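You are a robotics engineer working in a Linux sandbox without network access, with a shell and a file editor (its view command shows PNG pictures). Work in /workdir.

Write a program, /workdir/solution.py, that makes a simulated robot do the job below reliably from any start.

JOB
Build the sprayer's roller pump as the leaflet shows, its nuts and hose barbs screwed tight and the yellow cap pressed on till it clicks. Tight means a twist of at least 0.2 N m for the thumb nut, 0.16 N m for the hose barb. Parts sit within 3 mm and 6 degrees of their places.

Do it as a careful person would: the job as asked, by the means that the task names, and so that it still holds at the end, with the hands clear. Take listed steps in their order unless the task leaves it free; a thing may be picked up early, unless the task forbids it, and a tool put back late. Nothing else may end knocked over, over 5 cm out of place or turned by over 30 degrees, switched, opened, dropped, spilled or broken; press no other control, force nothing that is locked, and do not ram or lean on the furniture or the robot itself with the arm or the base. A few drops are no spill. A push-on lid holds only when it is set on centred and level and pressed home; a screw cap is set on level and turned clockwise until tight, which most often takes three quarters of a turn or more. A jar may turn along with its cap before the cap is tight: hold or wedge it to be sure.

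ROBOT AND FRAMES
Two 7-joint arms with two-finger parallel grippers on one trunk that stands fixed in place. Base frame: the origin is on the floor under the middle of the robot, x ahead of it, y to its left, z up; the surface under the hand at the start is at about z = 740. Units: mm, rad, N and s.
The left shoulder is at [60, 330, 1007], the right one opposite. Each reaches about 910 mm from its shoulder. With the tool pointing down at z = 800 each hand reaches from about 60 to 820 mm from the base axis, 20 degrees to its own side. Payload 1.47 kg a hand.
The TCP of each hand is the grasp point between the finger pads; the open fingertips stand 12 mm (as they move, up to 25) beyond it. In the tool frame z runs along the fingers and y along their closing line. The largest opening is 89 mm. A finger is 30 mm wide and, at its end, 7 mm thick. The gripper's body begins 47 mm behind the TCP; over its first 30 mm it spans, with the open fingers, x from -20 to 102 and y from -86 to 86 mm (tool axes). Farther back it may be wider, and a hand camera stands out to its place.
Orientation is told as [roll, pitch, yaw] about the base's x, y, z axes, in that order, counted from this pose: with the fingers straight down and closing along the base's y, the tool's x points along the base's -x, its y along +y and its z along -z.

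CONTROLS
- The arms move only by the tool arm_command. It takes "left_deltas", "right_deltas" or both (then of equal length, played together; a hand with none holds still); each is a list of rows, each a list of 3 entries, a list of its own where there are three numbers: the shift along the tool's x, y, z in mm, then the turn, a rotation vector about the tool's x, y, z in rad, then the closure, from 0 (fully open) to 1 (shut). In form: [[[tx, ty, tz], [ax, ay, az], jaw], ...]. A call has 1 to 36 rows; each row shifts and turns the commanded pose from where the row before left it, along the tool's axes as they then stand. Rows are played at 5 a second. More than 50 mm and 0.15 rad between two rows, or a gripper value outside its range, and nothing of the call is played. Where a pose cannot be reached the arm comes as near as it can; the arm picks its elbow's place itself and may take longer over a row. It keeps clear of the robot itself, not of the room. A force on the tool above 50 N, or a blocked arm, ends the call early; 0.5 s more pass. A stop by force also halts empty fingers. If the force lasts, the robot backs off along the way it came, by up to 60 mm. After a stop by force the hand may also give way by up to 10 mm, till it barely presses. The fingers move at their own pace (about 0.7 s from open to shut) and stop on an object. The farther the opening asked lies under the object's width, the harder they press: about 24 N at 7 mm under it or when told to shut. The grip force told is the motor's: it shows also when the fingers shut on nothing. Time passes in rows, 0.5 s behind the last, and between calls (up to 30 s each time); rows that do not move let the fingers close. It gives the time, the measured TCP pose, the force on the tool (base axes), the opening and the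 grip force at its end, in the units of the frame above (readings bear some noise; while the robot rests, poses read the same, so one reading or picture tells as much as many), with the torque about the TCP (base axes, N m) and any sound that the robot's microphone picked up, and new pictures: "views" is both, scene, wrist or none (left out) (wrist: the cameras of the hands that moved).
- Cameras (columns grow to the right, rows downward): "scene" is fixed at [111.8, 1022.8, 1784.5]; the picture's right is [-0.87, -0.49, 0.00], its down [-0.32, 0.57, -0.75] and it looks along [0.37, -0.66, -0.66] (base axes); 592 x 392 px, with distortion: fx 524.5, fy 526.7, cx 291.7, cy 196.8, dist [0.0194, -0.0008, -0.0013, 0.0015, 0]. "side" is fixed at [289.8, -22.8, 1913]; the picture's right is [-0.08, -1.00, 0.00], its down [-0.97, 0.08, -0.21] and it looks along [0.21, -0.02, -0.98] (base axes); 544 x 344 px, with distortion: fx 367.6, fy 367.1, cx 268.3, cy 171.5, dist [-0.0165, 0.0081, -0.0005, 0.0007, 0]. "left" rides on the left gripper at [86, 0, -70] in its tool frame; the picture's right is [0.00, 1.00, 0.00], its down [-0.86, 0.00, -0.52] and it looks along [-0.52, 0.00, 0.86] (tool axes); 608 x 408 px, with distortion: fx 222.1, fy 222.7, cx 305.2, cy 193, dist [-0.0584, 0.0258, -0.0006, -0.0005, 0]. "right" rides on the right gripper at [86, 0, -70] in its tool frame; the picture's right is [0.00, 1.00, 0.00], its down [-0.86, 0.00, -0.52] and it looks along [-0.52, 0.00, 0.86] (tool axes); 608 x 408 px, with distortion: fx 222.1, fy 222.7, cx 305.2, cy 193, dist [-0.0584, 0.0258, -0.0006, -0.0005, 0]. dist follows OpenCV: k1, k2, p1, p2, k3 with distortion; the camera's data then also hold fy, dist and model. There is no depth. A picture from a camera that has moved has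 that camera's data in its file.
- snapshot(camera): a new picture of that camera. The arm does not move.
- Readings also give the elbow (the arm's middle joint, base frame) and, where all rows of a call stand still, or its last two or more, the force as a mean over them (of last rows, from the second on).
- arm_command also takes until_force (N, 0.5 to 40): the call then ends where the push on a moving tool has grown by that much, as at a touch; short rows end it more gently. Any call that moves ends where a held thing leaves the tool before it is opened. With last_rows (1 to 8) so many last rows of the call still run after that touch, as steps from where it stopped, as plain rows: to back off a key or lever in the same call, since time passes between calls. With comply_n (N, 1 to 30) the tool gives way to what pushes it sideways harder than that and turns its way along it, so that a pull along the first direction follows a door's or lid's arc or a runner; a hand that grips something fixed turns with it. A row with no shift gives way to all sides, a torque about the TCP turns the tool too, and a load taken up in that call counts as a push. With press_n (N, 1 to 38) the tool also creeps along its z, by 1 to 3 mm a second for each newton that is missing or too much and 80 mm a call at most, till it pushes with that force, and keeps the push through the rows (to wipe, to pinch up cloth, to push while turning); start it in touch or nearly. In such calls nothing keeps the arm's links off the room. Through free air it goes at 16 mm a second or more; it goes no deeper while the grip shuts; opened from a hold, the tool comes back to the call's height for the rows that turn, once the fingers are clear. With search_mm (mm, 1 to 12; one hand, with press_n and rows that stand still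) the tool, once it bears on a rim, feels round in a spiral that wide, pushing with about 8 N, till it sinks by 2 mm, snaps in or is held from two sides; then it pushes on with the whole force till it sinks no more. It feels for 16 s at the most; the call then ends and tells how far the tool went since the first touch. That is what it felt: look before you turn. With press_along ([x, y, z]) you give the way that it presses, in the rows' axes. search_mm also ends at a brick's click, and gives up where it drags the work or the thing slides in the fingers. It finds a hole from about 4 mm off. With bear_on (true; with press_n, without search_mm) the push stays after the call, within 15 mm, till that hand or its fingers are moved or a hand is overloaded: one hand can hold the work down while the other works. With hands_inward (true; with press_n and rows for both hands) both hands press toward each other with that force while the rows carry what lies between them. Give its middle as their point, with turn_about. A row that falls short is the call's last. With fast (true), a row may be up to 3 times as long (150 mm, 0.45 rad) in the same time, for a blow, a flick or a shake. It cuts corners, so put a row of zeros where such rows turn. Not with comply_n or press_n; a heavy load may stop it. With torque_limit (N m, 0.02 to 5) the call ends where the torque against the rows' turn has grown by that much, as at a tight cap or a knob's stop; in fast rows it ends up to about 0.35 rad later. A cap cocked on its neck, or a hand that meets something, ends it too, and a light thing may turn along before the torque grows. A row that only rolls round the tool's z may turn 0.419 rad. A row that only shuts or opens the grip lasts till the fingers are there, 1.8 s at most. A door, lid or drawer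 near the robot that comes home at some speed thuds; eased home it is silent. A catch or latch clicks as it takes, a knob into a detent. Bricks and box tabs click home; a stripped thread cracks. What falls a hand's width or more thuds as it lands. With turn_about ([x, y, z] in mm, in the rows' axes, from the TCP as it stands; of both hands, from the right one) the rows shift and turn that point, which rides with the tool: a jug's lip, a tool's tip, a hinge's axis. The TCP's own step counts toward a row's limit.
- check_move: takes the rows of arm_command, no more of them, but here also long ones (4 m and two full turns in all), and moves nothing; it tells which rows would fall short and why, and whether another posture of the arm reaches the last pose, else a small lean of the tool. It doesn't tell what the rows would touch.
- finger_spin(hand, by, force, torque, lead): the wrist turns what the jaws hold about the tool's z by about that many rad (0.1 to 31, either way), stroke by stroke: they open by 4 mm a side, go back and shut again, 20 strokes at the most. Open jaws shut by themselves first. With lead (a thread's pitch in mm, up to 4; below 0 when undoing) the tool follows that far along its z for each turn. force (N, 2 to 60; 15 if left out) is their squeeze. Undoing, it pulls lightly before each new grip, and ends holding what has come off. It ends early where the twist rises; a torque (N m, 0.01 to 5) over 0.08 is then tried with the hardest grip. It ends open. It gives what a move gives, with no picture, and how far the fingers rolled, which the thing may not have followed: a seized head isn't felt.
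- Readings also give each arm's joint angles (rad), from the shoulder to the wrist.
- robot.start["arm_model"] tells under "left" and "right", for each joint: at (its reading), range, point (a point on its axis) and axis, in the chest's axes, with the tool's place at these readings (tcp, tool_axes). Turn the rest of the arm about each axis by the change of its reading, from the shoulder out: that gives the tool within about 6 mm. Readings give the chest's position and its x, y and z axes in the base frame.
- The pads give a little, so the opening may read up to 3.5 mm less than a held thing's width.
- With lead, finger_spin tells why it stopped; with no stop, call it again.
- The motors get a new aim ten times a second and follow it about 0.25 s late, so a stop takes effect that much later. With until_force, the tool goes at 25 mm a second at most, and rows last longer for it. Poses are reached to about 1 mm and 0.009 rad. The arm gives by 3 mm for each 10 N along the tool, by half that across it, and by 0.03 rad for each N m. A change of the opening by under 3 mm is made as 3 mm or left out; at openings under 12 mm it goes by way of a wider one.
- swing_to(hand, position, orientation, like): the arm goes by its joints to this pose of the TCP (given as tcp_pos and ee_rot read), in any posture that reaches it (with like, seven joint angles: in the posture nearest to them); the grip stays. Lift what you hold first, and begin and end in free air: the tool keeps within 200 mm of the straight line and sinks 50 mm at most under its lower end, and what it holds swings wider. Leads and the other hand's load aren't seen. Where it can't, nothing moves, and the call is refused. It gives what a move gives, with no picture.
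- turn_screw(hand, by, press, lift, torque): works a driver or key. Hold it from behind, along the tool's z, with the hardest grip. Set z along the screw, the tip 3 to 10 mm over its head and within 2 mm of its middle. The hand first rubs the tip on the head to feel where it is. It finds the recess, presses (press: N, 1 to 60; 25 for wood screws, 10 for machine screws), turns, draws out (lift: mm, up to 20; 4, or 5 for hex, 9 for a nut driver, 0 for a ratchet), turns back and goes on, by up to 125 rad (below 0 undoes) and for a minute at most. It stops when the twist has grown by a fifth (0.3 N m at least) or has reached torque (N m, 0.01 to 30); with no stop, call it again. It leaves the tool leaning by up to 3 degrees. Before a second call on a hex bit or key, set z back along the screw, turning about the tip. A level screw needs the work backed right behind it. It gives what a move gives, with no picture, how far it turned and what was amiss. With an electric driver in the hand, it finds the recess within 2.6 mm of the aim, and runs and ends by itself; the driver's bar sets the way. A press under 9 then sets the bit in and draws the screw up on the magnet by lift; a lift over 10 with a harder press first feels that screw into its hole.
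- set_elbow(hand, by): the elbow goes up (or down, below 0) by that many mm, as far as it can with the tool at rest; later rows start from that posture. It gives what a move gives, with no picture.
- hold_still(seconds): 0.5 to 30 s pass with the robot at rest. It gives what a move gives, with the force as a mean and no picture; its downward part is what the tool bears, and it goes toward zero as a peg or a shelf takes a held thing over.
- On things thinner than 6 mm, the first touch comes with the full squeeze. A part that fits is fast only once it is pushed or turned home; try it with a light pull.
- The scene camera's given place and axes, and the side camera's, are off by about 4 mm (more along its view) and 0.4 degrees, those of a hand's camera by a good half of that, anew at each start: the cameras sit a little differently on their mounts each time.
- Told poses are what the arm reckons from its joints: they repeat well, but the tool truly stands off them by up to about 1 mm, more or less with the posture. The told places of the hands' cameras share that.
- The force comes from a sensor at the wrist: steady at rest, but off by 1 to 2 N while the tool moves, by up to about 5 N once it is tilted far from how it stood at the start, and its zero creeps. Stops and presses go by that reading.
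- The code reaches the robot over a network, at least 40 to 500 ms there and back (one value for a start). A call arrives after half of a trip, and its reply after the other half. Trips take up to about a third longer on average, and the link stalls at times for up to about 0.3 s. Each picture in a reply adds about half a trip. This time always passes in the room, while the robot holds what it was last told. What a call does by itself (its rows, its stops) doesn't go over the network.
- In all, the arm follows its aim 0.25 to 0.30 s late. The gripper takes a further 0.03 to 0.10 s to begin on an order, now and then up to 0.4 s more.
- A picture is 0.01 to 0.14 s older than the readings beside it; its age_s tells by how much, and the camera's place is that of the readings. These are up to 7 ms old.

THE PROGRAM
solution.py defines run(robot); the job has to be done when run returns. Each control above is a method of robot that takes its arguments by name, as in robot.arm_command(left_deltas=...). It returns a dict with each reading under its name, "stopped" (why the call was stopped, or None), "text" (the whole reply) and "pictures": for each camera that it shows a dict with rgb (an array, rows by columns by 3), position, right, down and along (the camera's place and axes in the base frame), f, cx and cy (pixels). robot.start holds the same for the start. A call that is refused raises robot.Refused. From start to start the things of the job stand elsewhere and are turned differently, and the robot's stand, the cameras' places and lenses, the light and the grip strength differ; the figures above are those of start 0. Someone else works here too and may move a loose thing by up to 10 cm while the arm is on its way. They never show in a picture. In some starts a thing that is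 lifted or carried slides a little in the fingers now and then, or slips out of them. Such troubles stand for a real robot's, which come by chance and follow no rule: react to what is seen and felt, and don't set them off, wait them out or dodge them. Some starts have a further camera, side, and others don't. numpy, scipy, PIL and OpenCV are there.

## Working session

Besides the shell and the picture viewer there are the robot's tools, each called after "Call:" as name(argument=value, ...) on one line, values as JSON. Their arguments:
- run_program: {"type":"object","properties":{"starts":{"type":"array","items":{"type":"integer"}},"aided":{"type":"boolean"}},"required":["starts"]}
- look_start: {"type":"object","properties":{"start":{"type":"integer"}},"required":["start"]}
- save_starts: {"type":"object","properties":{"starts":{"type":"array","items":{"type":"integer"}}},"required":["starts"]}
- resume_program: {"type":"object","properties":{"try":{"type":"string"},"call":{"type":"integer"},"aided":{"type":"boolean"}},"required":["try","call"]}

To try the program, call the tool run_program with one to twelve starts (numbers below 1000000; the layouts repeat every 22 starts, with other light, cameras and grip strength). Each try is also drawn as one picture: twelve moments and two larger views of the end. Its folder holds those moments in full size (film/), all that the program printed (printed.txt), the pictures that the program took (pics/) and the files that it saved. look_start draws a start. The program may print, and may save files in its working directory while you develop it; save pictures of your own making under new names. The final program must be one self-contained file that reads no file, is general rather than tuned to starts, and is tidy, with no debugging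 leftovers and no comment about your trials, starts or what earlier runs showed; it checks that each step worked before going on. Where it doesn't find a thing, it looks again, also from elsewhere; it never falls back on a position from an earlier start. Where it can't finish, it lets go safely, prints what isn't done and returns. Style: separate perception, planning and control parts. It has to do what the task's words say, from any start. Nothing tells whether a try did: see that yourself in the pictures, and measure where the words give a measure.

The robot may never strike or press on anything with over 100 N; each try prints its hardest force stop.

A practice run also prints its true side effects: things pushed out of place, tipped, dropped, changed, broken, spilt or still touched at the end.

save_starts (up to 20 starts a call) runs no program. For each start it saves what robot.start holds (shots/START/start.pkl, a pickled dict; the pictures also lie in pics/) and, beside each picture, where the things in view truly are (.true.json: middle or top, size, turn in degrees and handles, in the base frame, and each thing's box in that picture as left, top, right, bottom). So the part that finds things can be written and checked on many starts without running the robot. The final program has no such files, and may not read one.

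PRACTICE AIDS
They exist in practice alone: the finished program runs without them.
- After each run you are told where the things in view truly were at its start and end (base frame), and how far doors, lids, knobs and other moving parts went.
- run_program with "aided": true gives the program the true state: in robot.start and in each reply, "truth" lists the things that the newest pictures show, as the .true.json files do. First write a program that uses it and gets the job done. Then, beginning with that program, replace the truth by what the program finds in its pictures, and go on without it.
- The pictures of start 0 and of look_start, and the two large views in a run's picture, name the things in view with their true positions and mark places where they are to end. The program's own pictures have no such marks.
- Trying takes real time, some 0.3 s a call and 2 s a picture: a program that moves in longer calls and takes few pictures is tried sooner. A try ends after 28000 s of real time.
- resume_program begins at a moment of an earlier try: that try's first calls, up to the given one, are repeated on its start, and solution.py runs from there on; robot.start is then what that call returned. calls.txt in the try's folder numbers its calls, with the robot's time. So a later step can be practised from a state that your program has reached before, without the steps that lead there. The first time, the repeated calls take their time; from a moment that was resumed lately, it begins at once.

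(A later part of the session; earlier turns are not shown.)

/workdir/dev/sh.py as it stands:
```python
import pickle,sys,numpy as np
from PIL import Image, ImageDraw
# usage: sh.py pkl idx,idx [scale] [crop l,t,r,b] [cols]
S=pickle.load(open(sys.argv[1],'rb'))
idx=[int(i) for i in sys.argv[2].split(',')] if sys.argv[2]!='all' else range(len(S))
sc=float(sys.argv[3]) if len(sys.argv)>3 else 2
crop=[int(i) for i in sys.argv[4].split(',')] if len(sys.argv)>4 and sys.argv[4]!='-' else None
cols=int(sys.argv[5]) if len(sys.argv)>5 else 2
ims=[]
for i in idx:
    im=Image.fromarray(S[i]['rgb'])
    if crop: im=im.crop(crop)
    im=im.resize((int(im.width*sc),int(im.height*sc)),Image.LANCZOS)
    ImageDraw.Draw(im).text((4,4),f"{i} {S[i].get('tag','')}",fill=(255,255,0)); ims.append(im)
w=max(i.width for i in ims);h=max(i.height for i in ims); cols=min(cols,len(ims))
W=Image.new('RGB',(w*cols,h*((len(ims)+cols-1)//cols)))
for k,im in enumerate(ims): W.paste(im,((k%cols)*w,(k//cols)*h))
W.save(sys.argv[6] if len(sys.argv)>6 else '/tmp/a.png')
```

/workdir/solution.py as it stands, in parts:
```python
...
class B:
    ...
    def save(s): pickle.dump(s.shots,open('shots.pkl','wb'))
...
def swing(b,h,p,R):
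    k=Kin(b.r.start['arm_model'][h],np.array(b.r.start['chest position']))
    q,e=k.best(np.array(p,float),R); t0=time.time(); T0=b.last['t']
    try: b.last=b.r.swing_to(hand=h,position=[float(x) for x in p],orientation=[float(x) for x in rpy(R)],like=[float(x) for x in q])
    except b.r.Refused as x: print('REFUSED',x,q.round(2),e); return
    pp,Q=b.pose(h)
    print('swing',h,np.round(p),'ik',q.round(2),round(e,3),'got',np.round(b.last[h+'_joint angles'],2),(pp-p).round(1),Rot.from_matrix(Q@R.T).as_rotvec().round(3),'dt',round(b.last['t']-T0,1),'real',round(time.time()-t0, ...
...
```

View /tmp/a.png

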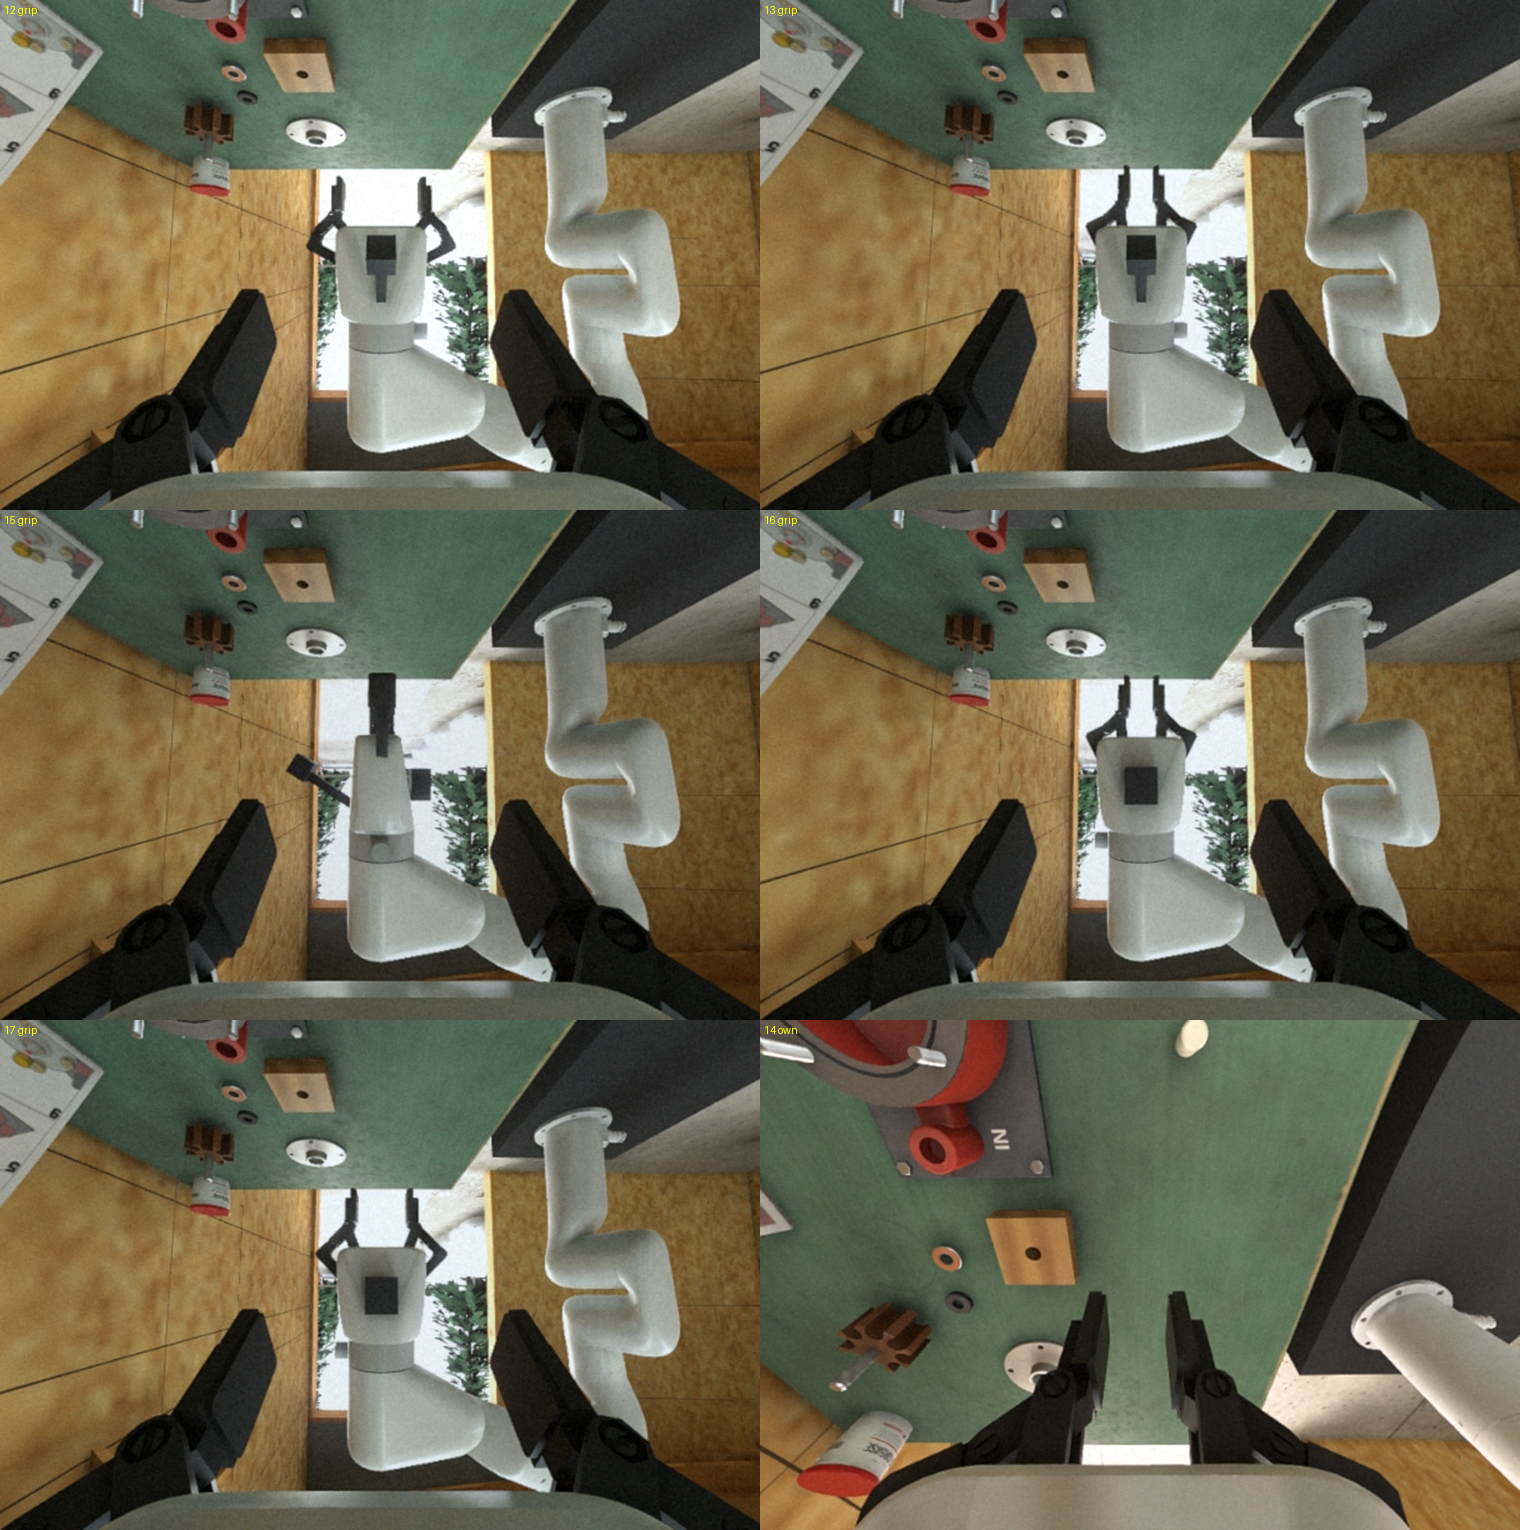

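```bash
cd /workdir; grep -A0 "stopped in row" runs/005_start0/printed.txt | sed 's/the force on.*tool got//'; python3 dev/sh.py runs/005_start0/shots.pkl 8,9,10,11 2.2 130,70,480,310 2 /tmp/b.png
```

```text
    63.1 stopped in row 17 (left hand):  [379.4, 299.8, 752.9] [-0.004, -0.002, -3.14] F [0.1, 0.1, 0.3] T [0.0, 0.04, -0.01] w 88.8 0.2
--
    70.4 stopped in row 12 (left hand):  [380.2, 299.7, 761.4] [-0.002, -0.002, -3.14] F [-0.2, 0.2, 0.9] T [-0.01, 0.02, -0.01] w 62.0 0.0
--
    77.1 stopped in row 10 (left hand):  [380.7, 299.8, 764.2] [0.002, 0.0, -3.14] F [0.1, -0.2, -0.2] T [0.03, 0.02, 0.0] w 44.8 0.1
--
    83.5 stopped in row 8 (left hand):  [380.6, 299.6, 765.7] [0.002, 0.0, -3.14] F [0.0, -0.2, -0.1] T [0.02, 0.0, 0.0] w 26.8 0.0
--
    89.8 stopped in row 8 (left hand):  [380.3, 300.3, 765.7] [0.002, -0.002, -3.14] F [0.1, -0.1, 0.0] T [0.02, 0.0, 0.0] w 18.0 0.0
--
    96.2 stopped in row 9 (left hand):  [380.0, 299.7, 764.9] [0.002, 0.0, -3.14] F [-0.3, 0.1, 0.3] T [0.01, -0.02, 0.0] w 0.0 20.0
```

View /tmp/b.png

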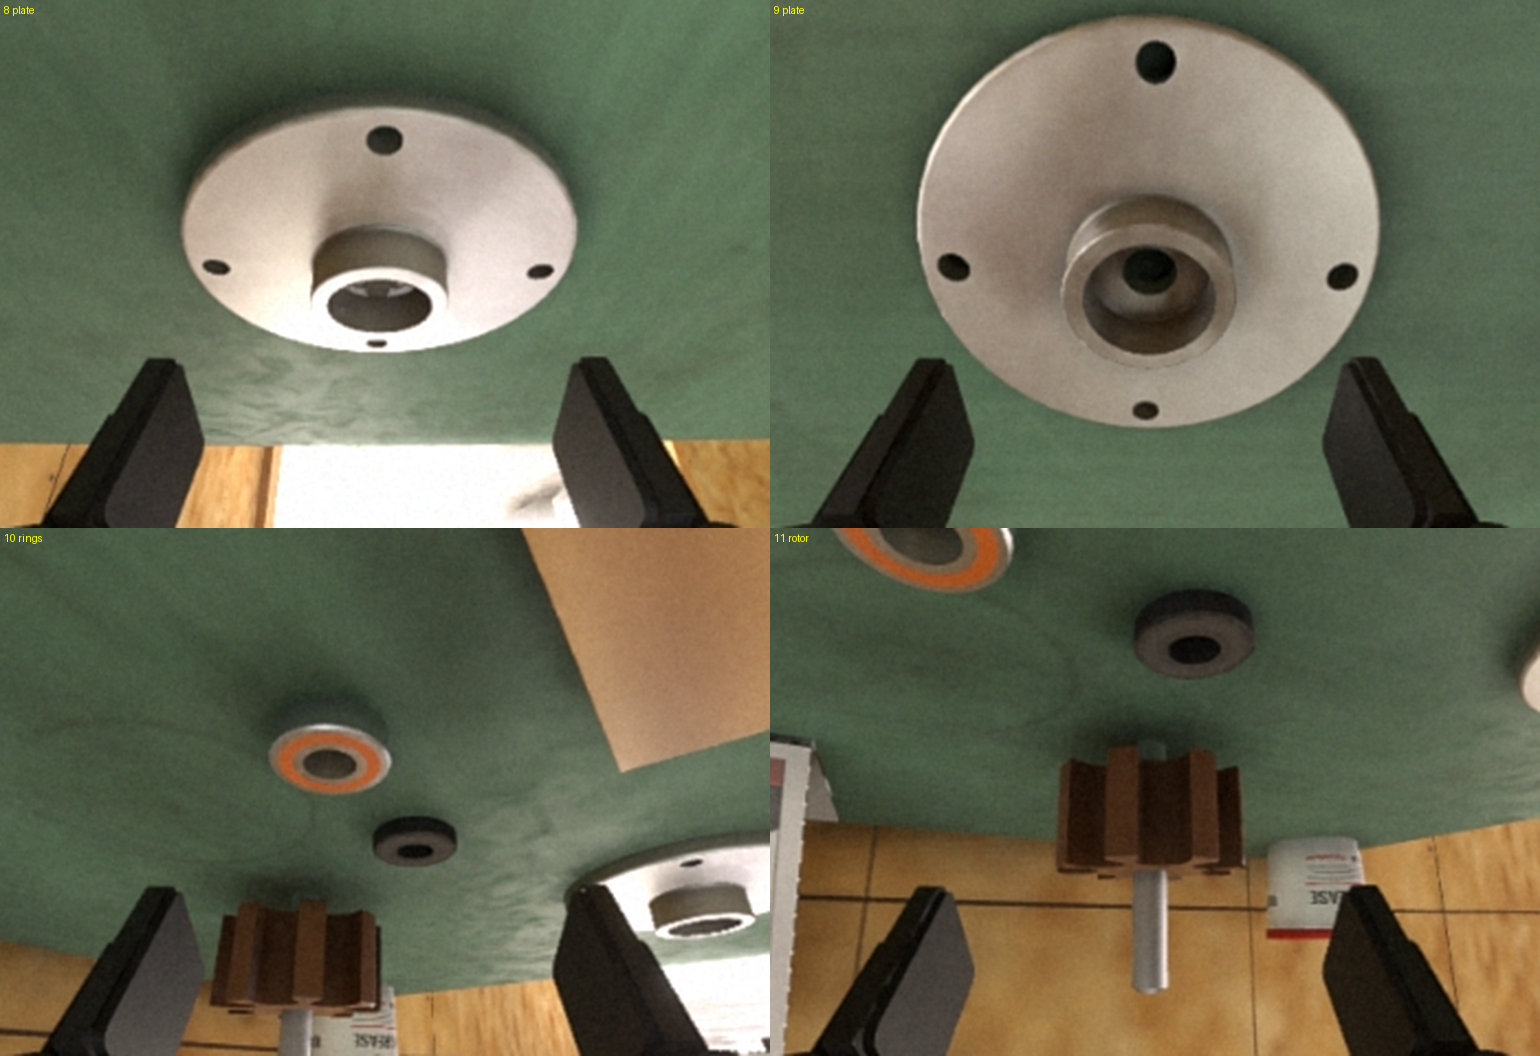

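```bash
cd /workdir; mkdir -p src
cat > src/00_head.py <<'EOF'
"""Builds the roller pump of the leaflet with a two-armed robot.

The file has four parts: geometry (poses and the shapes of the parts), perception, planning and control.
The job itself, step by step as in the leaflet, stands at the end.
Lengths are in mm, angles in rad, forces in N; poses are 4x4 matrices in the base frame.
"""
import itertools

import cv2
import numpy as np
from scipy import ndimage
from scipy.spatial.transform import Rotation

EOF
cat > src/10_geom.py <<'EOF'
# ======================================================================================================================
# Geometry
# ======================================================================================================================

X, Y, Z = np.eye(3)
TABLE = 740.0
TOOL_DOWN = np.diag([-1.0, 1.0, -1.0])


def norm(v):
    return np.linalg.norm(v, axis=-1)


def unit(v):
    v = np.asarray(v, float)
    return v / np.maximum(norm(v), 1e-9)[..., None]


def wrap(angle, period=2 * np.pi):
    return (angle + period / 2) % period - period / 2


def turn(vector):
    return cv2.Rodrigues(np.asarray(vector, float))[0]


def turn_of(rotation):
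    return Rotation.from_matrix(rotation).as_rotvec()


def turn_onto(a, b):
    """The shortest rotation that takes the direction a to b."""
    axis = np.cross(a, b)
    if norm(axis) < 1e-9:
        axis = np.cross(a, X if abs(a[0]) < 0.9 else Y)
    return turn(unit(axis) * np.arctan2(norm(np.cross(a, b)), np.dot(a, b)))


def heading(angle):
    return np.array([np.cos(angle), np.sin(angle), 0.0])


def azimuth(v):
    return float(np.arctan2(v[1], v[0]))


def frame(position=(0, 0, 0), rotation=None):
    pose = np.eye(4)
    pose[:3, 3] = position
    if rotation is not None:
        pose[:3, :3] = rotation
    return pose


def inverse(pose):
    return frame(-pose[:3, :3].T @ pose[:3, 3], pose[:3, :3].T)


def apply(pose, points):
    return np.asarray(points) @ pose[:3, :3].T + pose[:3, 3]


def shifted(pose, shift):
    return frame(shift) @ pose


def turned(pose, vector, about=None):
    """The pose turned by a rotation vector of the base frame, about its own origin or a given point."""
    about = pose[:3, 3] if about is None else np.asarray(about)
    return frame(about, turn(vector)) @ frame(-about) @ pose


def tilt_of(pose):
    return float(np.arccos(np.clip(pose[2, 2], -1, 1)))


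def ring(radius, z, count, centre=(0, 0), phase=0.0):
    angles = phase + np.arange(count) * 2 * np.pi / count
    return np.column_stack([centre[0] + radius * np.cos(angles), centre[1] + radius * np.sin(angles),
                            np.full(count, float(z))])


def circle_edge(radius, z, centre=(0, 0)):
    """Points and tangents along a circle."""
    count = int(np.clip(10 * radius ** 0.5, 12, 80))
    return ring(radius, z, count, centre), ring(1, 0, count, phase=np.pi / 2)


def line_edge(a, b):
    """Points and tangents along a straight edge, without its ends."""
    count = int(np.clip(1.6 * norm(b - a) ** 0.5, 2, 20))
    share = (np.arange(count) + 1) / (count + 1)
    return a + np.outer(share, b - a), np.tile(unit(b - a), (count, 1))


def extruded(flat, z, z0, z1):
    """Signed distance to a solid between two heights, from the signed distance to its ground plan."""
    along = np.maximum(z0 - z, z - z1)
    return np.minimum(np.maximum(flat, along), 0) + np.hypot(np.maximum(flat, 0), np.maximum(along, 0))


class Tube:
    """A cylinder along z, with a bore that may lie off its axis."""

    def __init__(self, radius, z0, z1, bore=0.0, centre=(0, 0), bore_centre=None, chamfer=0.0, plain=False):
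        self.radius, self.z0, self.z1, self.bore, self.chamfer, self.plain = radius, z0, z1, bore, chamfer, plain
        self.centre = np.array(centre, float)
        self.bore_centre = self.centre if bore_centre is None else np.array(bore_centre, float)

    def distance(self, p):
        flat = np.hypot(p[..., 0] - self.centre[0], p[..., 1] - self.centre[1]) - self.radius
        if self.bore:
            inner = np.hypot(p[..., 0] - self.bore_centre[0], p[..., 1] - self.bore_centre[1])
            flat = np.maximum(flat, self.bore - inner)
        return extruded(flat, p[..., 2], self.z0, self.z1)

    def corners(self):
        return np.vstack([ring(self.radius, z, 16, self.centre) for z in (self.z0, self.z1)])

    def edges(self, eye):
        found = []
        if self.plain:
            return found
        for z, inward in ((self.z0, 1), (self.z1, -1)):
            points, tangents = circle_edge(self.radius, z, self.centre)
            if self.chamfer:
                outward = np.cross(tangents, Z)
                end_seen = (eye[2] - z) * inward < 0
                side_seen = np.sum((eye - points) * outward, axis=1) > 0
                sharp = np.where(side_seen, 0.5 if end_seen else 0.6, 0.6)[:, None]
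                points = points + self.chamfer * (inward * (1 - sharp) * Z - sharp * outward)
            found.append((points, tangents))
            if self.bore:
                found.append(circle_edge(self.bore, z, self.bore_centre))
        away = eye[:2] - self.centre
        spread = np.arccos(min(1.0, self.radius / max(norm(away), 1e-6)))
        for side in (-1, 1):
            foot = np.append(self.centre, 0) + self.radius * heading(azimuth(away) + side * spread)
            found.append(line_edge(foot + self.z0 * Z, foot + self.z1 * Z))
        return found


class Prism:
    """A convex ground plan (counter-clockwise), drawn out along z."""

    def __init__(self, plan, z0, z1):
        self.plan, self.z0, self.z1 = np.array(plan, float)[:, :2], z0, z1
        sides = unit(np.roll(self.plan, -1, axis=0) - self.plan)
        self.normals = np.column_stack([sides[:, 1], -sides[:, 0]])
        self.offsets = np.sum(self.normals * self.plan, axis=1)

    def distance(self, p):
        return extruded((p[..., :2] @ self.normals.T - self.offsets).max(-1), p[..., 2], self.z0, self.z1)

    def corners(self):
        return np.vstack([np.column_stack([self.plan, np.full(len(self.plan), z)]) for z in (self.z0, self.z1)])

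    def edges(self, eye):
        low, high = np.split(self.corners(), 2)
        found = [line_edge(a, b) for a, b in zip(low, high)]
        return found + [line_edge(a, b) for rim in (low, high) for a, b in zip(rim, np.roll(rim, -1, axis=0))]


def box(x0, x1, y0, y1, z0, z1):
    return Prism([(x0, y0), (x1, y0), (x1, y1), (x0, y1)], z0, z1)


class SlottedDrum(Tube):
    """The rotor's body: a cylinder with round-bottomed slots, the first of them along x."""

    def __init__(self, radius, z0, z1, slots, pitch_radius, half_width):
        super().__init__(radius, z0, z1)
        self.slots, self.pitch_radius, self.half_width = slots, pitch_radius, half_width

    def distance(self, p):
        r = np.hypot(p[..., 0], p[..., 1])
        angle = wrap(np.arctan2(p[..., 1], p[..., 0]), 2 * np.pi / self.slots)
        slot = np.hypot(np.minimum(r * np.cos(angle) - self.pitch_radius, 0), r * np.sin(angle))
        return extruded(np.maximum(r - self.radius, self.half_width - slot), p[..., 2], self.z0, self.z1)

    def edges(self, eye):
        mouth = np.sqrt(self.radius ** 2 - self.half_width ** 2)
        arc = ring(1, 0, 16)[4:13]
        one = []
        for z in (self.z0, self.z1):
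            one.append((arc * self.half_width + [self.pitch_radius, 0, z], np.cross(Z, arc)))
            tooth = heading(np.pi / self.slots)
            one.append((np.array([tooth * self.radius + z * Z]), np.array([np.cross(Z, tooth)])))
        for y in (-self.half_width, self.half_width):
            one.append(line_edge(np.array([mouth, y, self.z0]), np.array([mouth, y, self.z1])))
            one.append(line_edge(np.array([self.pitch_radius, y, self.z1]), np.array([mouth, y, self.z1])))
        points, tangents = (np.vstack(part) for part in zip(*one))
        turns = [turn(Z * 2 * np.pi * k / self.slots) for k in range(self.slots)]
        return [(points @ r.T, tangents @ r.T) for r in turns]


class Shape:
    """A rigid thing in its own frame: solids, and circles that show on them as edges."""

    SIGHT_STEPS = np.geomspace(1.5, 130, 22)

    def __init__(self, solids, marks=()):
        self.solids, self.marks = solids, list(marks)
        self.corners = np.vstack([solid.corners() for solid in solids])
        self.middle = (self.corners.min(0) + self.corners.max(0)) / 2
        self.reach = float(norm(self.corners - self.middle).max())

    def distance(self, points):
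        return np.min([solid.distance(points) for solid in self.solids], axis=0)

    def edges(self, eye):
        parts = [edge for solid in self.solids for edge in solid.edges(eye)] + self.marks
        return tuple(np.vstack(part) for part in zip(*parts))

    def hides(self, points, eye, depth=0.25):
        """Which points (in the shape's frame) lie behind or in this shape, seen from the eye."""
        toward = unit(eye - points)
        hidden = np.zeros(len(points), bool)
        ahead = np.sum((self.middle - points) * toward, axis=1)
        near = (norm(points + toward * np.maximum(ahead, 0)[:, None] - self.middle) < self.reach + 2)
        if near.any():
            start = np.maximum(ahead[near] - self.reach, 0)[:, None]
            steps = start + np.concatenate([self.SIGHT_STEPS[self.SIGHT_STEPS < 0.5 * self.reach],
                                            np.linspace(0.5, 2, 14) * self.reach])
            samples = points[near, None] + toward[near, None] * steps[..., None]
            hidden[near] = (self.distance(samples) < -depth).any(axis=1)
        return hidden


EOF
cat > dev/vis0.py <<'EOF'
import sys,pickle
exec(open('/workdir/src/00_head.py').read()); exec(open('/workdir/src/10_geom.py').read())
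from PIL import Image
class V:
    def __init__(s,p):
        s.p=p; s.img=cv2.GaussianBlur(p['rgb'].astype(np.float32),(0,0),0.6)
        R=Rotation.from_matrix(np.column_stack([p['right'],p['down'],p['along']])).as_matrix(); s.T=frame(p['position'],R)
    def pose(s,m): return s.T@frame(m[:3],turn(m[3:]/200))
    def proj(s,P,m):
        c=apply(inverse(s.pose(m)),P); x=c[:,0]/c[:,2]; y=c[:,1]/c[:,2]; k1,k2,p1,p2,k3=s.p['dist']; r=x*x+y*y; g=1+k1*r+k2*r*r
        return np.column_stack([(x*g+2*p1*x*y+p2*(r+2*x*x))*s.p['f']+s.p['cx'],(y*g+p1*(r+2*y*y)+2*p2*x*y)*s.p['fy']+s.p['cy']])
def seek(img,uv,n,L):
    o=np.arange(-L-1,L+1.01,0.5); t=np.column_stack([-n[:,1],n[:,0]]); pr=0
    for k in(-1,0,1):
        q=(uv+k*t)[:,None]+n[:,None]*o[None,:,None]; pr=pr+cv2.remap(img,q[...,0].astype(np.float32),q[...,1].astype(np.float32),cv2.INTER_CUBIC)/3
    g=norm(pr[:,2:]-pr[:,:-2]); o=o[1:-1]
    pk=(g[:,1:-1]>g[:,:-2])&(g[:,1:-1]>=g[:,2:]); sc=np.where(pk,np.sqrt(g[:,1:-1])*np.exp(-.5*(o[1:-1]/(.6*L))**2),0); i=sc.argmax(1)+1; a=np.arange(len(g))
    d=o[i]+0.5*0.5*(g[a,i-1]-g[a,i+1])/np.minimum(g[a,i-1]-2*g[a,i]+g[a,i+1],-1e-6)
    return d,np.where(sc.max(1)>0,g[a,i],0)
def bundle(items,par,free,Ls=(6,4,3,2,2,1.5,1.5,1.5),verbose=True):
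    """items: list of (view, fn(par)->(shape,pose), mountkey)"""
    def mnt(p,k): return np.array([p.get(k+str(i),0.) for i in range(6)])
    for L in Ls:
        J=[];r=[];w=[]
        for v,fn,mk in items:
            sh,T=fn(par); m=mnt(par,mk); eye=apply(inverse(T),v.pose(m)[:3,3]); P,t=sh.edges(eye); vis=~sh.hides(P,eye)
            uv=v.proj(apply(T,P),m); d=unit(v.proj(apply(T,P+.1*t),m)-uv); n=np.column_stack([d[:,1],-d[:,0]])
            vis&=(uv[:,0]>8)&(uv[:,0]<600)&(uv[:,1]>8)&(uv[:,1]<400)&~((uv[:,1]>228)&(abs(uv[:,0]-305)>70+0*uv[:,1]))&(uv[:,1]<370)
            off,g=seek(v.img,uv[vis],n[vis],L); Jv=[]
            for k in free:
                p2=dict(par); p2[k]=p2.get(k,0)+1e-3; sh2,T2=fn(p2); P2,_=sh2.edges(apply(inverse(T2),v.pose(m)[:3,3]))
                if len(P2)!=len(P):
                    p2[k]-=2e-3; sh2,T2=fn(p2); P2,_=sh2.edges(apply(inverse(T2),v.pose(m)[:3,3])); sg=-1
                else: sg=1
                Jv.append(sg*np.sum((v.proj(apply(T2,P2),mnt(p2,mk))-uv)*n,1)[vis]/1e-3)
            J.append(np.array(Jv).T); r.append(off); w.append(np.clip((g-3)/15,0,1))
        J=np.vstack(J);r=np.concatenate(r);w=np.concatenate(w); x=np.zeros(len(free))
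        for it in range(6):
            ww=w/(1+((r-J@x)/(0.25*L))**2); H=J.T@(J*ww[:,None])+0.05*np.eye(len(free)); x=np.linalg.solve(H,J.T@(ww*r))
        for k,dx in zip(free,x): par[k]=par.get(k,0)+dx
    sd=np.sqrt(np.diag(np.linalg.inv(H)))*0.5
    if verbose: print('med res %.2f'%np.median(abs(r-J@x)[w>.5]),' '.join(f'{k}={par[k]:.2f}({s:.2f})' for k,s in zip(free,sd)))
    return par
def overlay(items,par,out,sc=3,cols=3,size=None):
    ims=[]
    for v,fn,mk in items:
        sh,T=fn(par); m=np.array([par.get(mk+str(i),0.) for i in range(6)]); eye=apply(inverse(T),v.pose(m)[:3,3]); P,t=sh.edges(eye); vis=~sh.hides(P,eye); uv=v.proj(apply(T,P[vis]),m)
        im=cv2.resize(v.p['rgb'],None,fx=sc,fy=sc,interpolation=cv2.INTER_CUBIC)
        for u in uv: cv2.circle(im,tuple(np.int32((u+.5)*sc-.5)),1,(0,255,255),-1)
        c=np.int32((np.median(uv,0))*sc); h=size or 250
        ims.append(np.array(Image.fromarray(im).crop((c[0]-h,c[1]-h,c[0]+h,c[1]+h))))
    while len(ims)%cols: ims.append(ims[0]*0)
    Image.fromarray(np.vstack([np.hstack(ims[i:i+cols]) for i in range(0,len(ims),cols)])).save(out)
def load(run): return [V(p) for p in pickle.load(open(f'/workdir/runs/{run}/shots.pkl','rb'))]
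EOF
cat > dev/m_pump.py <<'EOF'
exec(open('/workdir/dev/vis0.py').read())
A=load('004_start0');Bv=load('005_start0')
def pump(p):
    e=(p['ex'],p['ey'])
    s=[box(-p['bx'],p['bx'],-p['by'],p['by'],0,p['bz']),Tube(p['R'],p['fl'],p['H'],p['bore'],bore_centre=e),Tube(p['R'],p['bz'],p['fl'],p['hole'],plain=True)]
    s+=[Tube(p['sr'],p['H'],p['sh'],centre=c[:2]) for c in ring(p['sR'],0,4,phase=np.pi/4)]
    s+=[Tube(p['pr'],p['p0'],p['ph'],p['pb'],centre=(0,y*p['py'])) for y in(-1,1)]
    s+=[Tube(p['pr'],p['p0'],p['p0']+15,centre=(0,y*p['py']),plain=True) for y in(-1,1)]
    return Shape(s,[circle_edge(p['hole'],p['fl'],(p['hx'],p['hy'])),circle_edge(p['o1'],p['H'],(p['ox'],p['oy'])),circle_edge(p['o2'],p['H'],(p['ox'],p['oy']))]),frame((p['x'],p['y'],p['z']),turn(Z*p['yaw']/100))
par=dict(x=600,y=0,z=740,yaw=0,bx=75,by=125,bz=8,R=67.5,fl=20,H=64,bore=44,ex=3,ey=0,hole=8.5,hx=0,hy=0,sr=4,sh=88,sR=58,pr=19,p0=8,ph=55,pb=11,py=100,o1=49,o2=51,ox=3,oy=0)
items=[(v,pump,'m') for v in A[3:8]+Bv[2:8]]
if __name__=='__main__':
    overlay([items[i] for i in(0,2,5,6)],par,'/tmp/a.png',2,2,350)
EOF
python3 dev/m_pump.py
```

```text
(no output)
```

View /tmp/a.png

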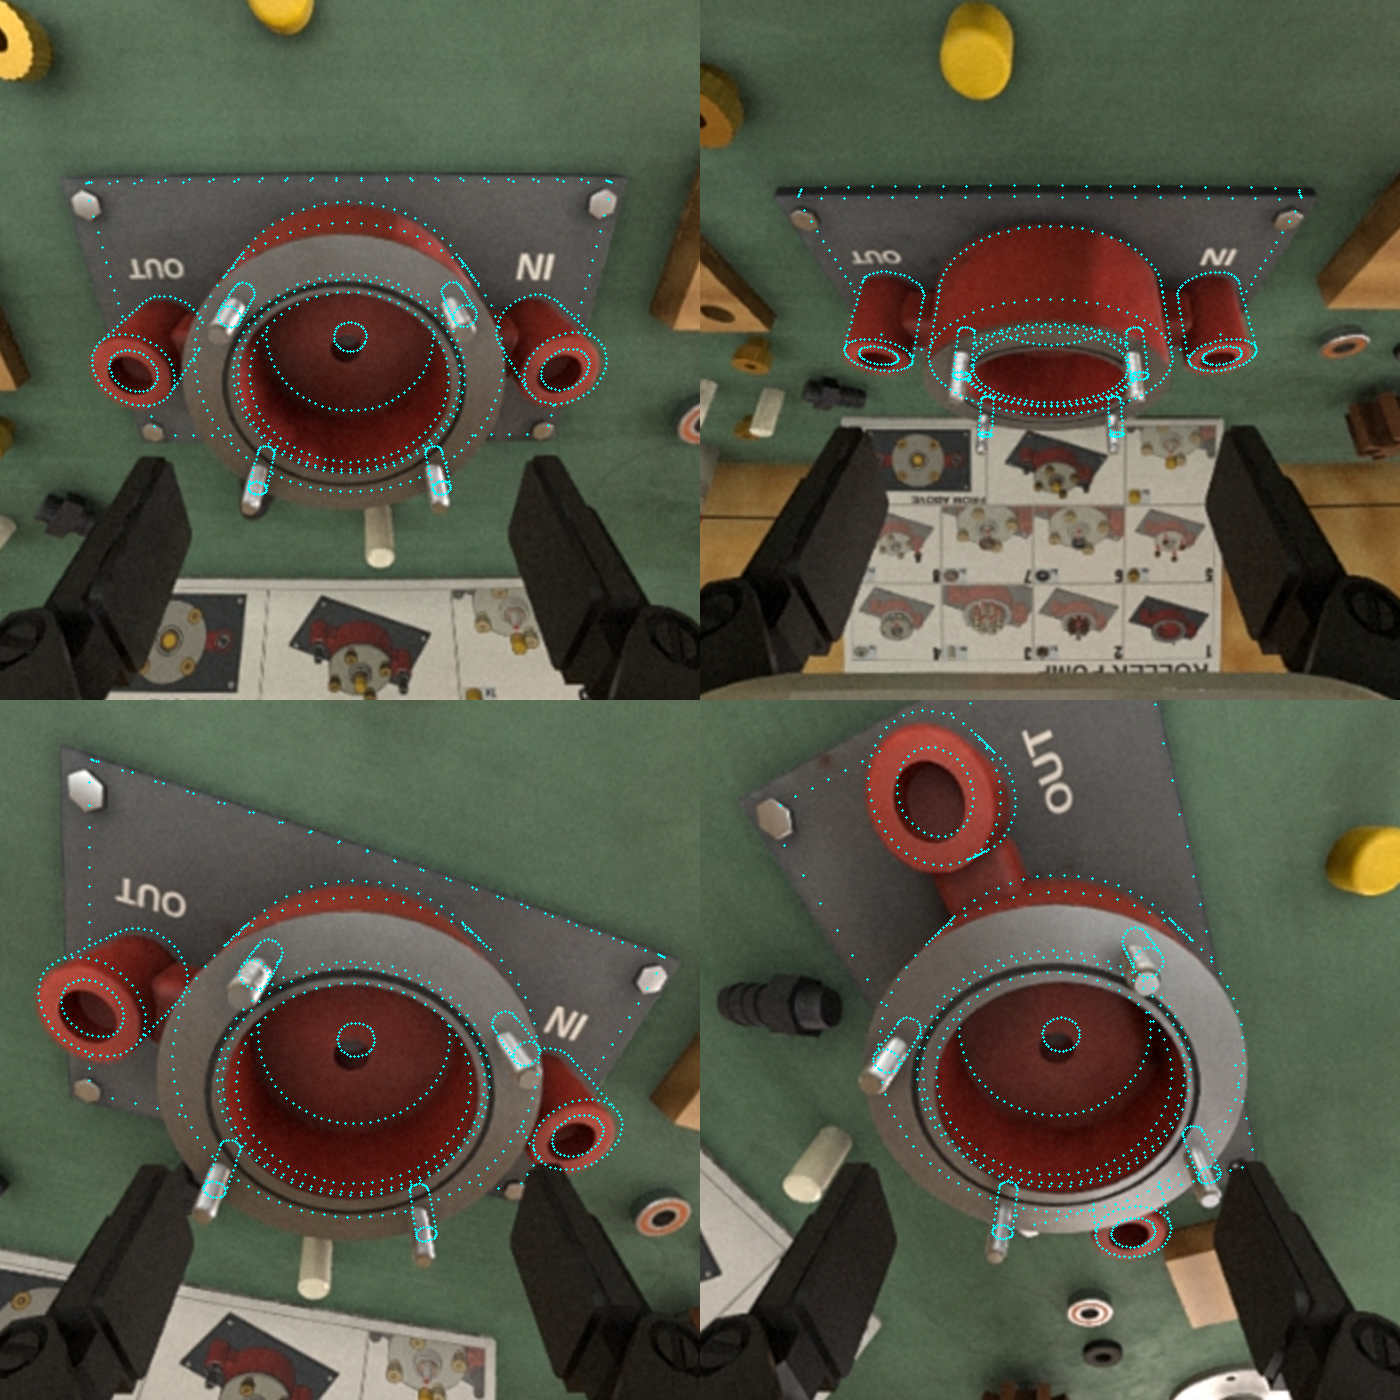

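```bash
cd /workdir; cat > /tmp/f.py <<'EOF'
__name__='x'
exec(open('/workdir/dev/m_pump.py').read())
par.update(by=135,H=70,fl=25,sh=96,ex=-2,ox=-2,bore=43.5,o1=48,o2=50,pr=18.5,pb=10.5,ph=57)
M=['m%d'%i for i in range(6)]
bundle(items,par,['x','y','yaw','bx','by','H','fl','ex','ox','ph','py','sh']+M[:2]+M[3:],Ls=(8,6,5,4,3))
bundle(items,par,[k for k in par if k not in('p0','bz')]+['m2'],Ls=(4,3,3,2,2,1.5,1.5,1.5))
overlay([items[i] for i in(2,5,6,8)],par,'/tmp/a.png',2,2,300)
pickle.dump(par,open('/tmp/par.pkl','wb'))
EOF
python3 /tmp/f.py
```

```text
med res 0.53 x=599.97(0.01) y=0.20(0.01) yaw=-0.14(0.07) bx=78.06(0.04) by=132.67(0.04) H=74.70(0.03) fl=30.66(0.09) ex=-2.29(0.03) ox=-0.84(0.02) ph=55.05(0.04) py=99.20(0.02) sh=96.41(0.04) m0=1.80(0.07) m1=-2.52(0.04) m3=-0.81(0.04) m4=0.43(0.07) m5=0.37(0.12)
med res 0.23 x=599.98(0.01) y=0.11(0.01) z=741.16(0.10) yaw=-0.19(0.07) bx=78.50(0.09) by=133.50(0.14) R=67.67(0.07) fl=30.64(0.11) H=75.51(0.10) bore=44.62(0.05) ex=-1.94(0.03) ey=-0.04(0.03) hole=7.66(0.04) hx=0.02(0.05) hy=-0.03(0.05) sr=3.77(0.01) sh=98.37(0.12) sR=57.90(0.06) pr=18.52(0.02) ph=56.12(0.10) pb=10.29(0.02) py=99.79(0.11) o1=48.84(0.05) o2=51.23(0.06) ox=0.00(0.02) oy=-0.04(0.02) m0=1.85(0.07) m1=-0.95(0.06) m3=-0.43(0.05) m4=0.37(0.07) m5=0.49(0.12) m2=-2.99(0.21)
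```

View /tmp/a.png

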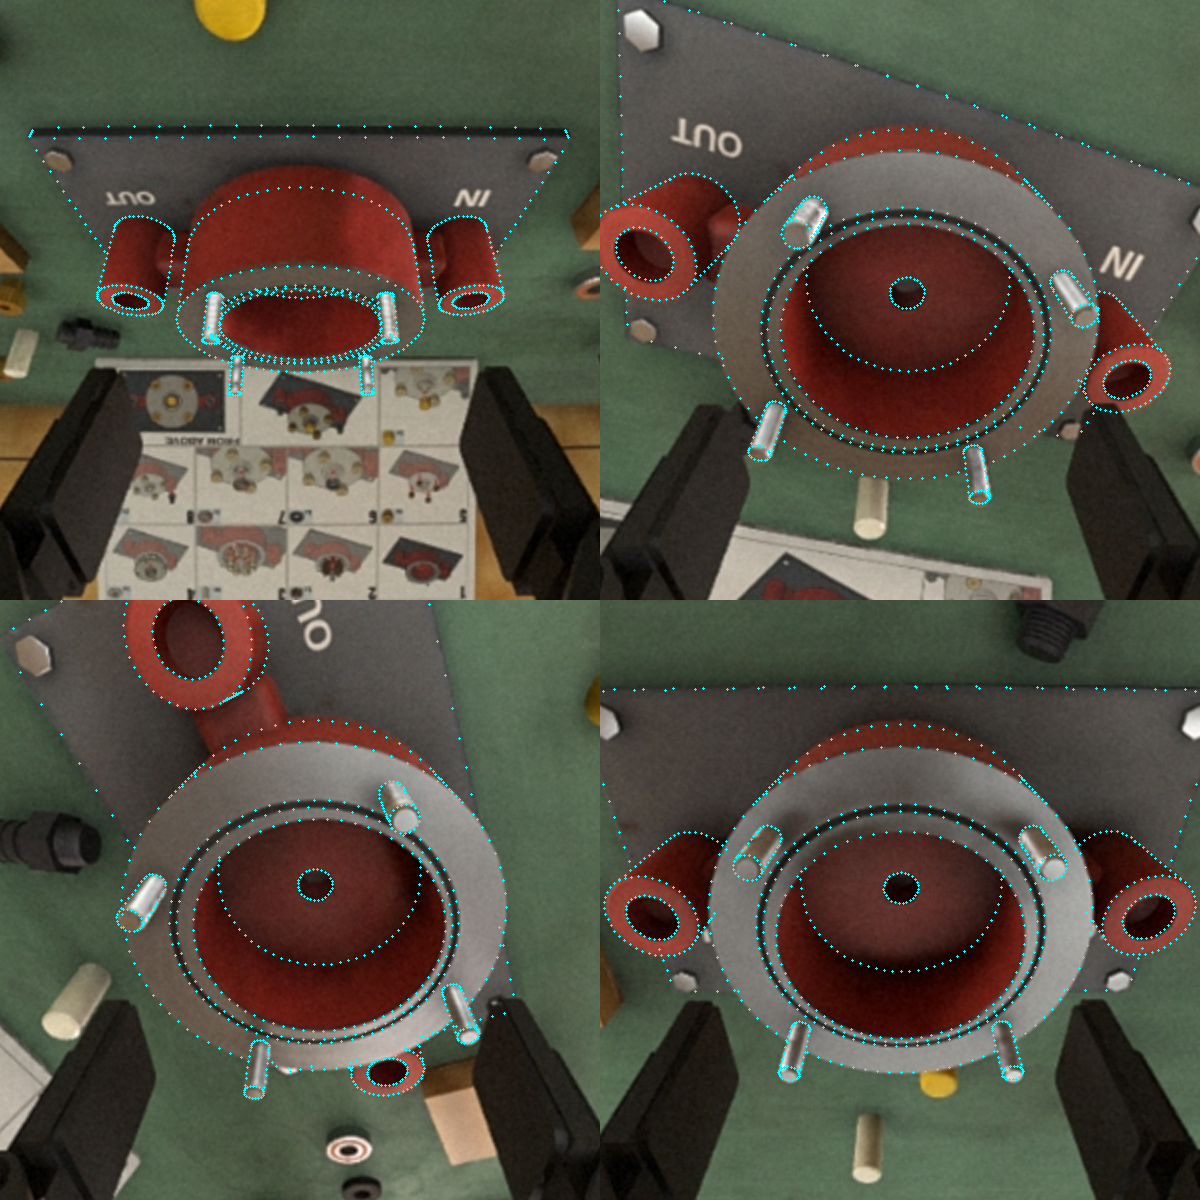

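```bash
cd /workdir; cat > dev/m_parts.py <<'EOF'
__name__='x'
exec(open('/workdir/dev/m_pump.py').read())
pp=pickle.load(open('/tmp/par.pkl','rb')); M={k:v for k,v in pp.items() if k[0]=='m'}
def T(p): return frame((p['x'],p['y'],p.get('z',740)),turn(Z*p.get('yaw',0)/50))
outs=[]
def do(fn,par,views,fixed=(),Ls=(5,4,3,3,2,2,1.5,1.5,1.5),mk='m',sc=3,pre=('x','y'),extra=()):
    free=[k for k in par if k not in fixed]+list(extra); par.update(M); it=[(v,fn,mk) for v in views]
    bundle(it,par,list(pre),Ls=(6,5,4),verbose=False); bundle(it,par,free,Ls=Ls); overlay(it[:3],par,'/tmp/o.png',sc,3,200); 
    im=np.array(Image.open('/tmp/o.png')); outs.append(im); return par
def rotor(p): return Shape([SlottedDrum(p['R'],p['z0'],p['z1'],8,p['pr'],p['hw']),Tube(p['sr'],p['z1'],p['top'],chamfer=1.5),Tube(7,0,p['z0'],plain=True)]),T(p)
do(rotor,dict(x=764,y=334,yaw=np.radians(-160+22.5*0)*50,R=41,z0=14,z1=58,pr=32,hw=10.5,sr=8,top=111),[A[10],A[11],Bv[11]],pre=('x','y','yaw'))
def plate(p): return Shape([Tube(p['R'],0,p['t'],p['hole']),Tube(p['br'],p['t'],p['H'],p['pk'])],[circle_edge(p['hr'],p['t'],c[:2]) for c in ring(p['sR'],0,4,phase=np.pi/4)]),T(p)
do(plate,dict(x=582,y=442,yaw=np.radians(-137)*50,R=67.5,t=8,hole=8.5,br=23,H=24,pk=17.5,hr=4.7,sR=58),[A[8],Bv[8],Bv[9]],sc=2,pre=('x','y','yaw'))
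def rng(p): return Shape([Tube(p['R'],0,p['H'],p['hole'])]),T(p)
do(rng,dict(x=677,y=303,R=17.5,H=8,hole=8),[A[9],Bv[10],Bv[11]],sc=5)
def brg(p): return Shape([Tube(p['R'],0,p['H'],p['hole'])],[circle_edge(p['a'],p['H']),circle_edge(p['b'],p['H'])]),T(p)
do(brg,dict(x=664,y=230,R=17.5,H=11,hole=8,a=10.5,b=15),[A[9],Bv[10],A[5]],sc=5)
Image.fromarray(np.vstack(outs)).save('/tmp/a.png')
EOF
python3 dev/m_parts.py
```

```text
med res 0.19 x=765.03(0.06) y=334.88(0.03) yaw=-139.86(0.05) R=41.82(0.05) z0=18.87(0.15) z1=62.42(0.05) pr=32.82(0.10) hw=9.95(0.04) sr=7.76(0.06) top=110.75(0.12)
med res 0.30 x=582.04(0.02) y=442.84(0.03) yaw=-119.48(0.04) R=66.97(0.03) t=9.31(0.04) hole=8.00(0.07) br=23.59(0.04) H=25.32(0.05) pk=17.67(0.04) hr=4.62(0.03) sR=57.97(0.05)
med res 0.36 x=678.64(0.10) y=303.90(0.08) R=17.09(0.06) H=8.97(0.09) hole=7.57(0.06)
med res 0.24 x=664.99(0.05) y=230.38(0.04) R=16.68(0.05) H=12.23(0.05) hole=7.67(0.05) a=10.61(0.05) b=14.66(0.05)
```

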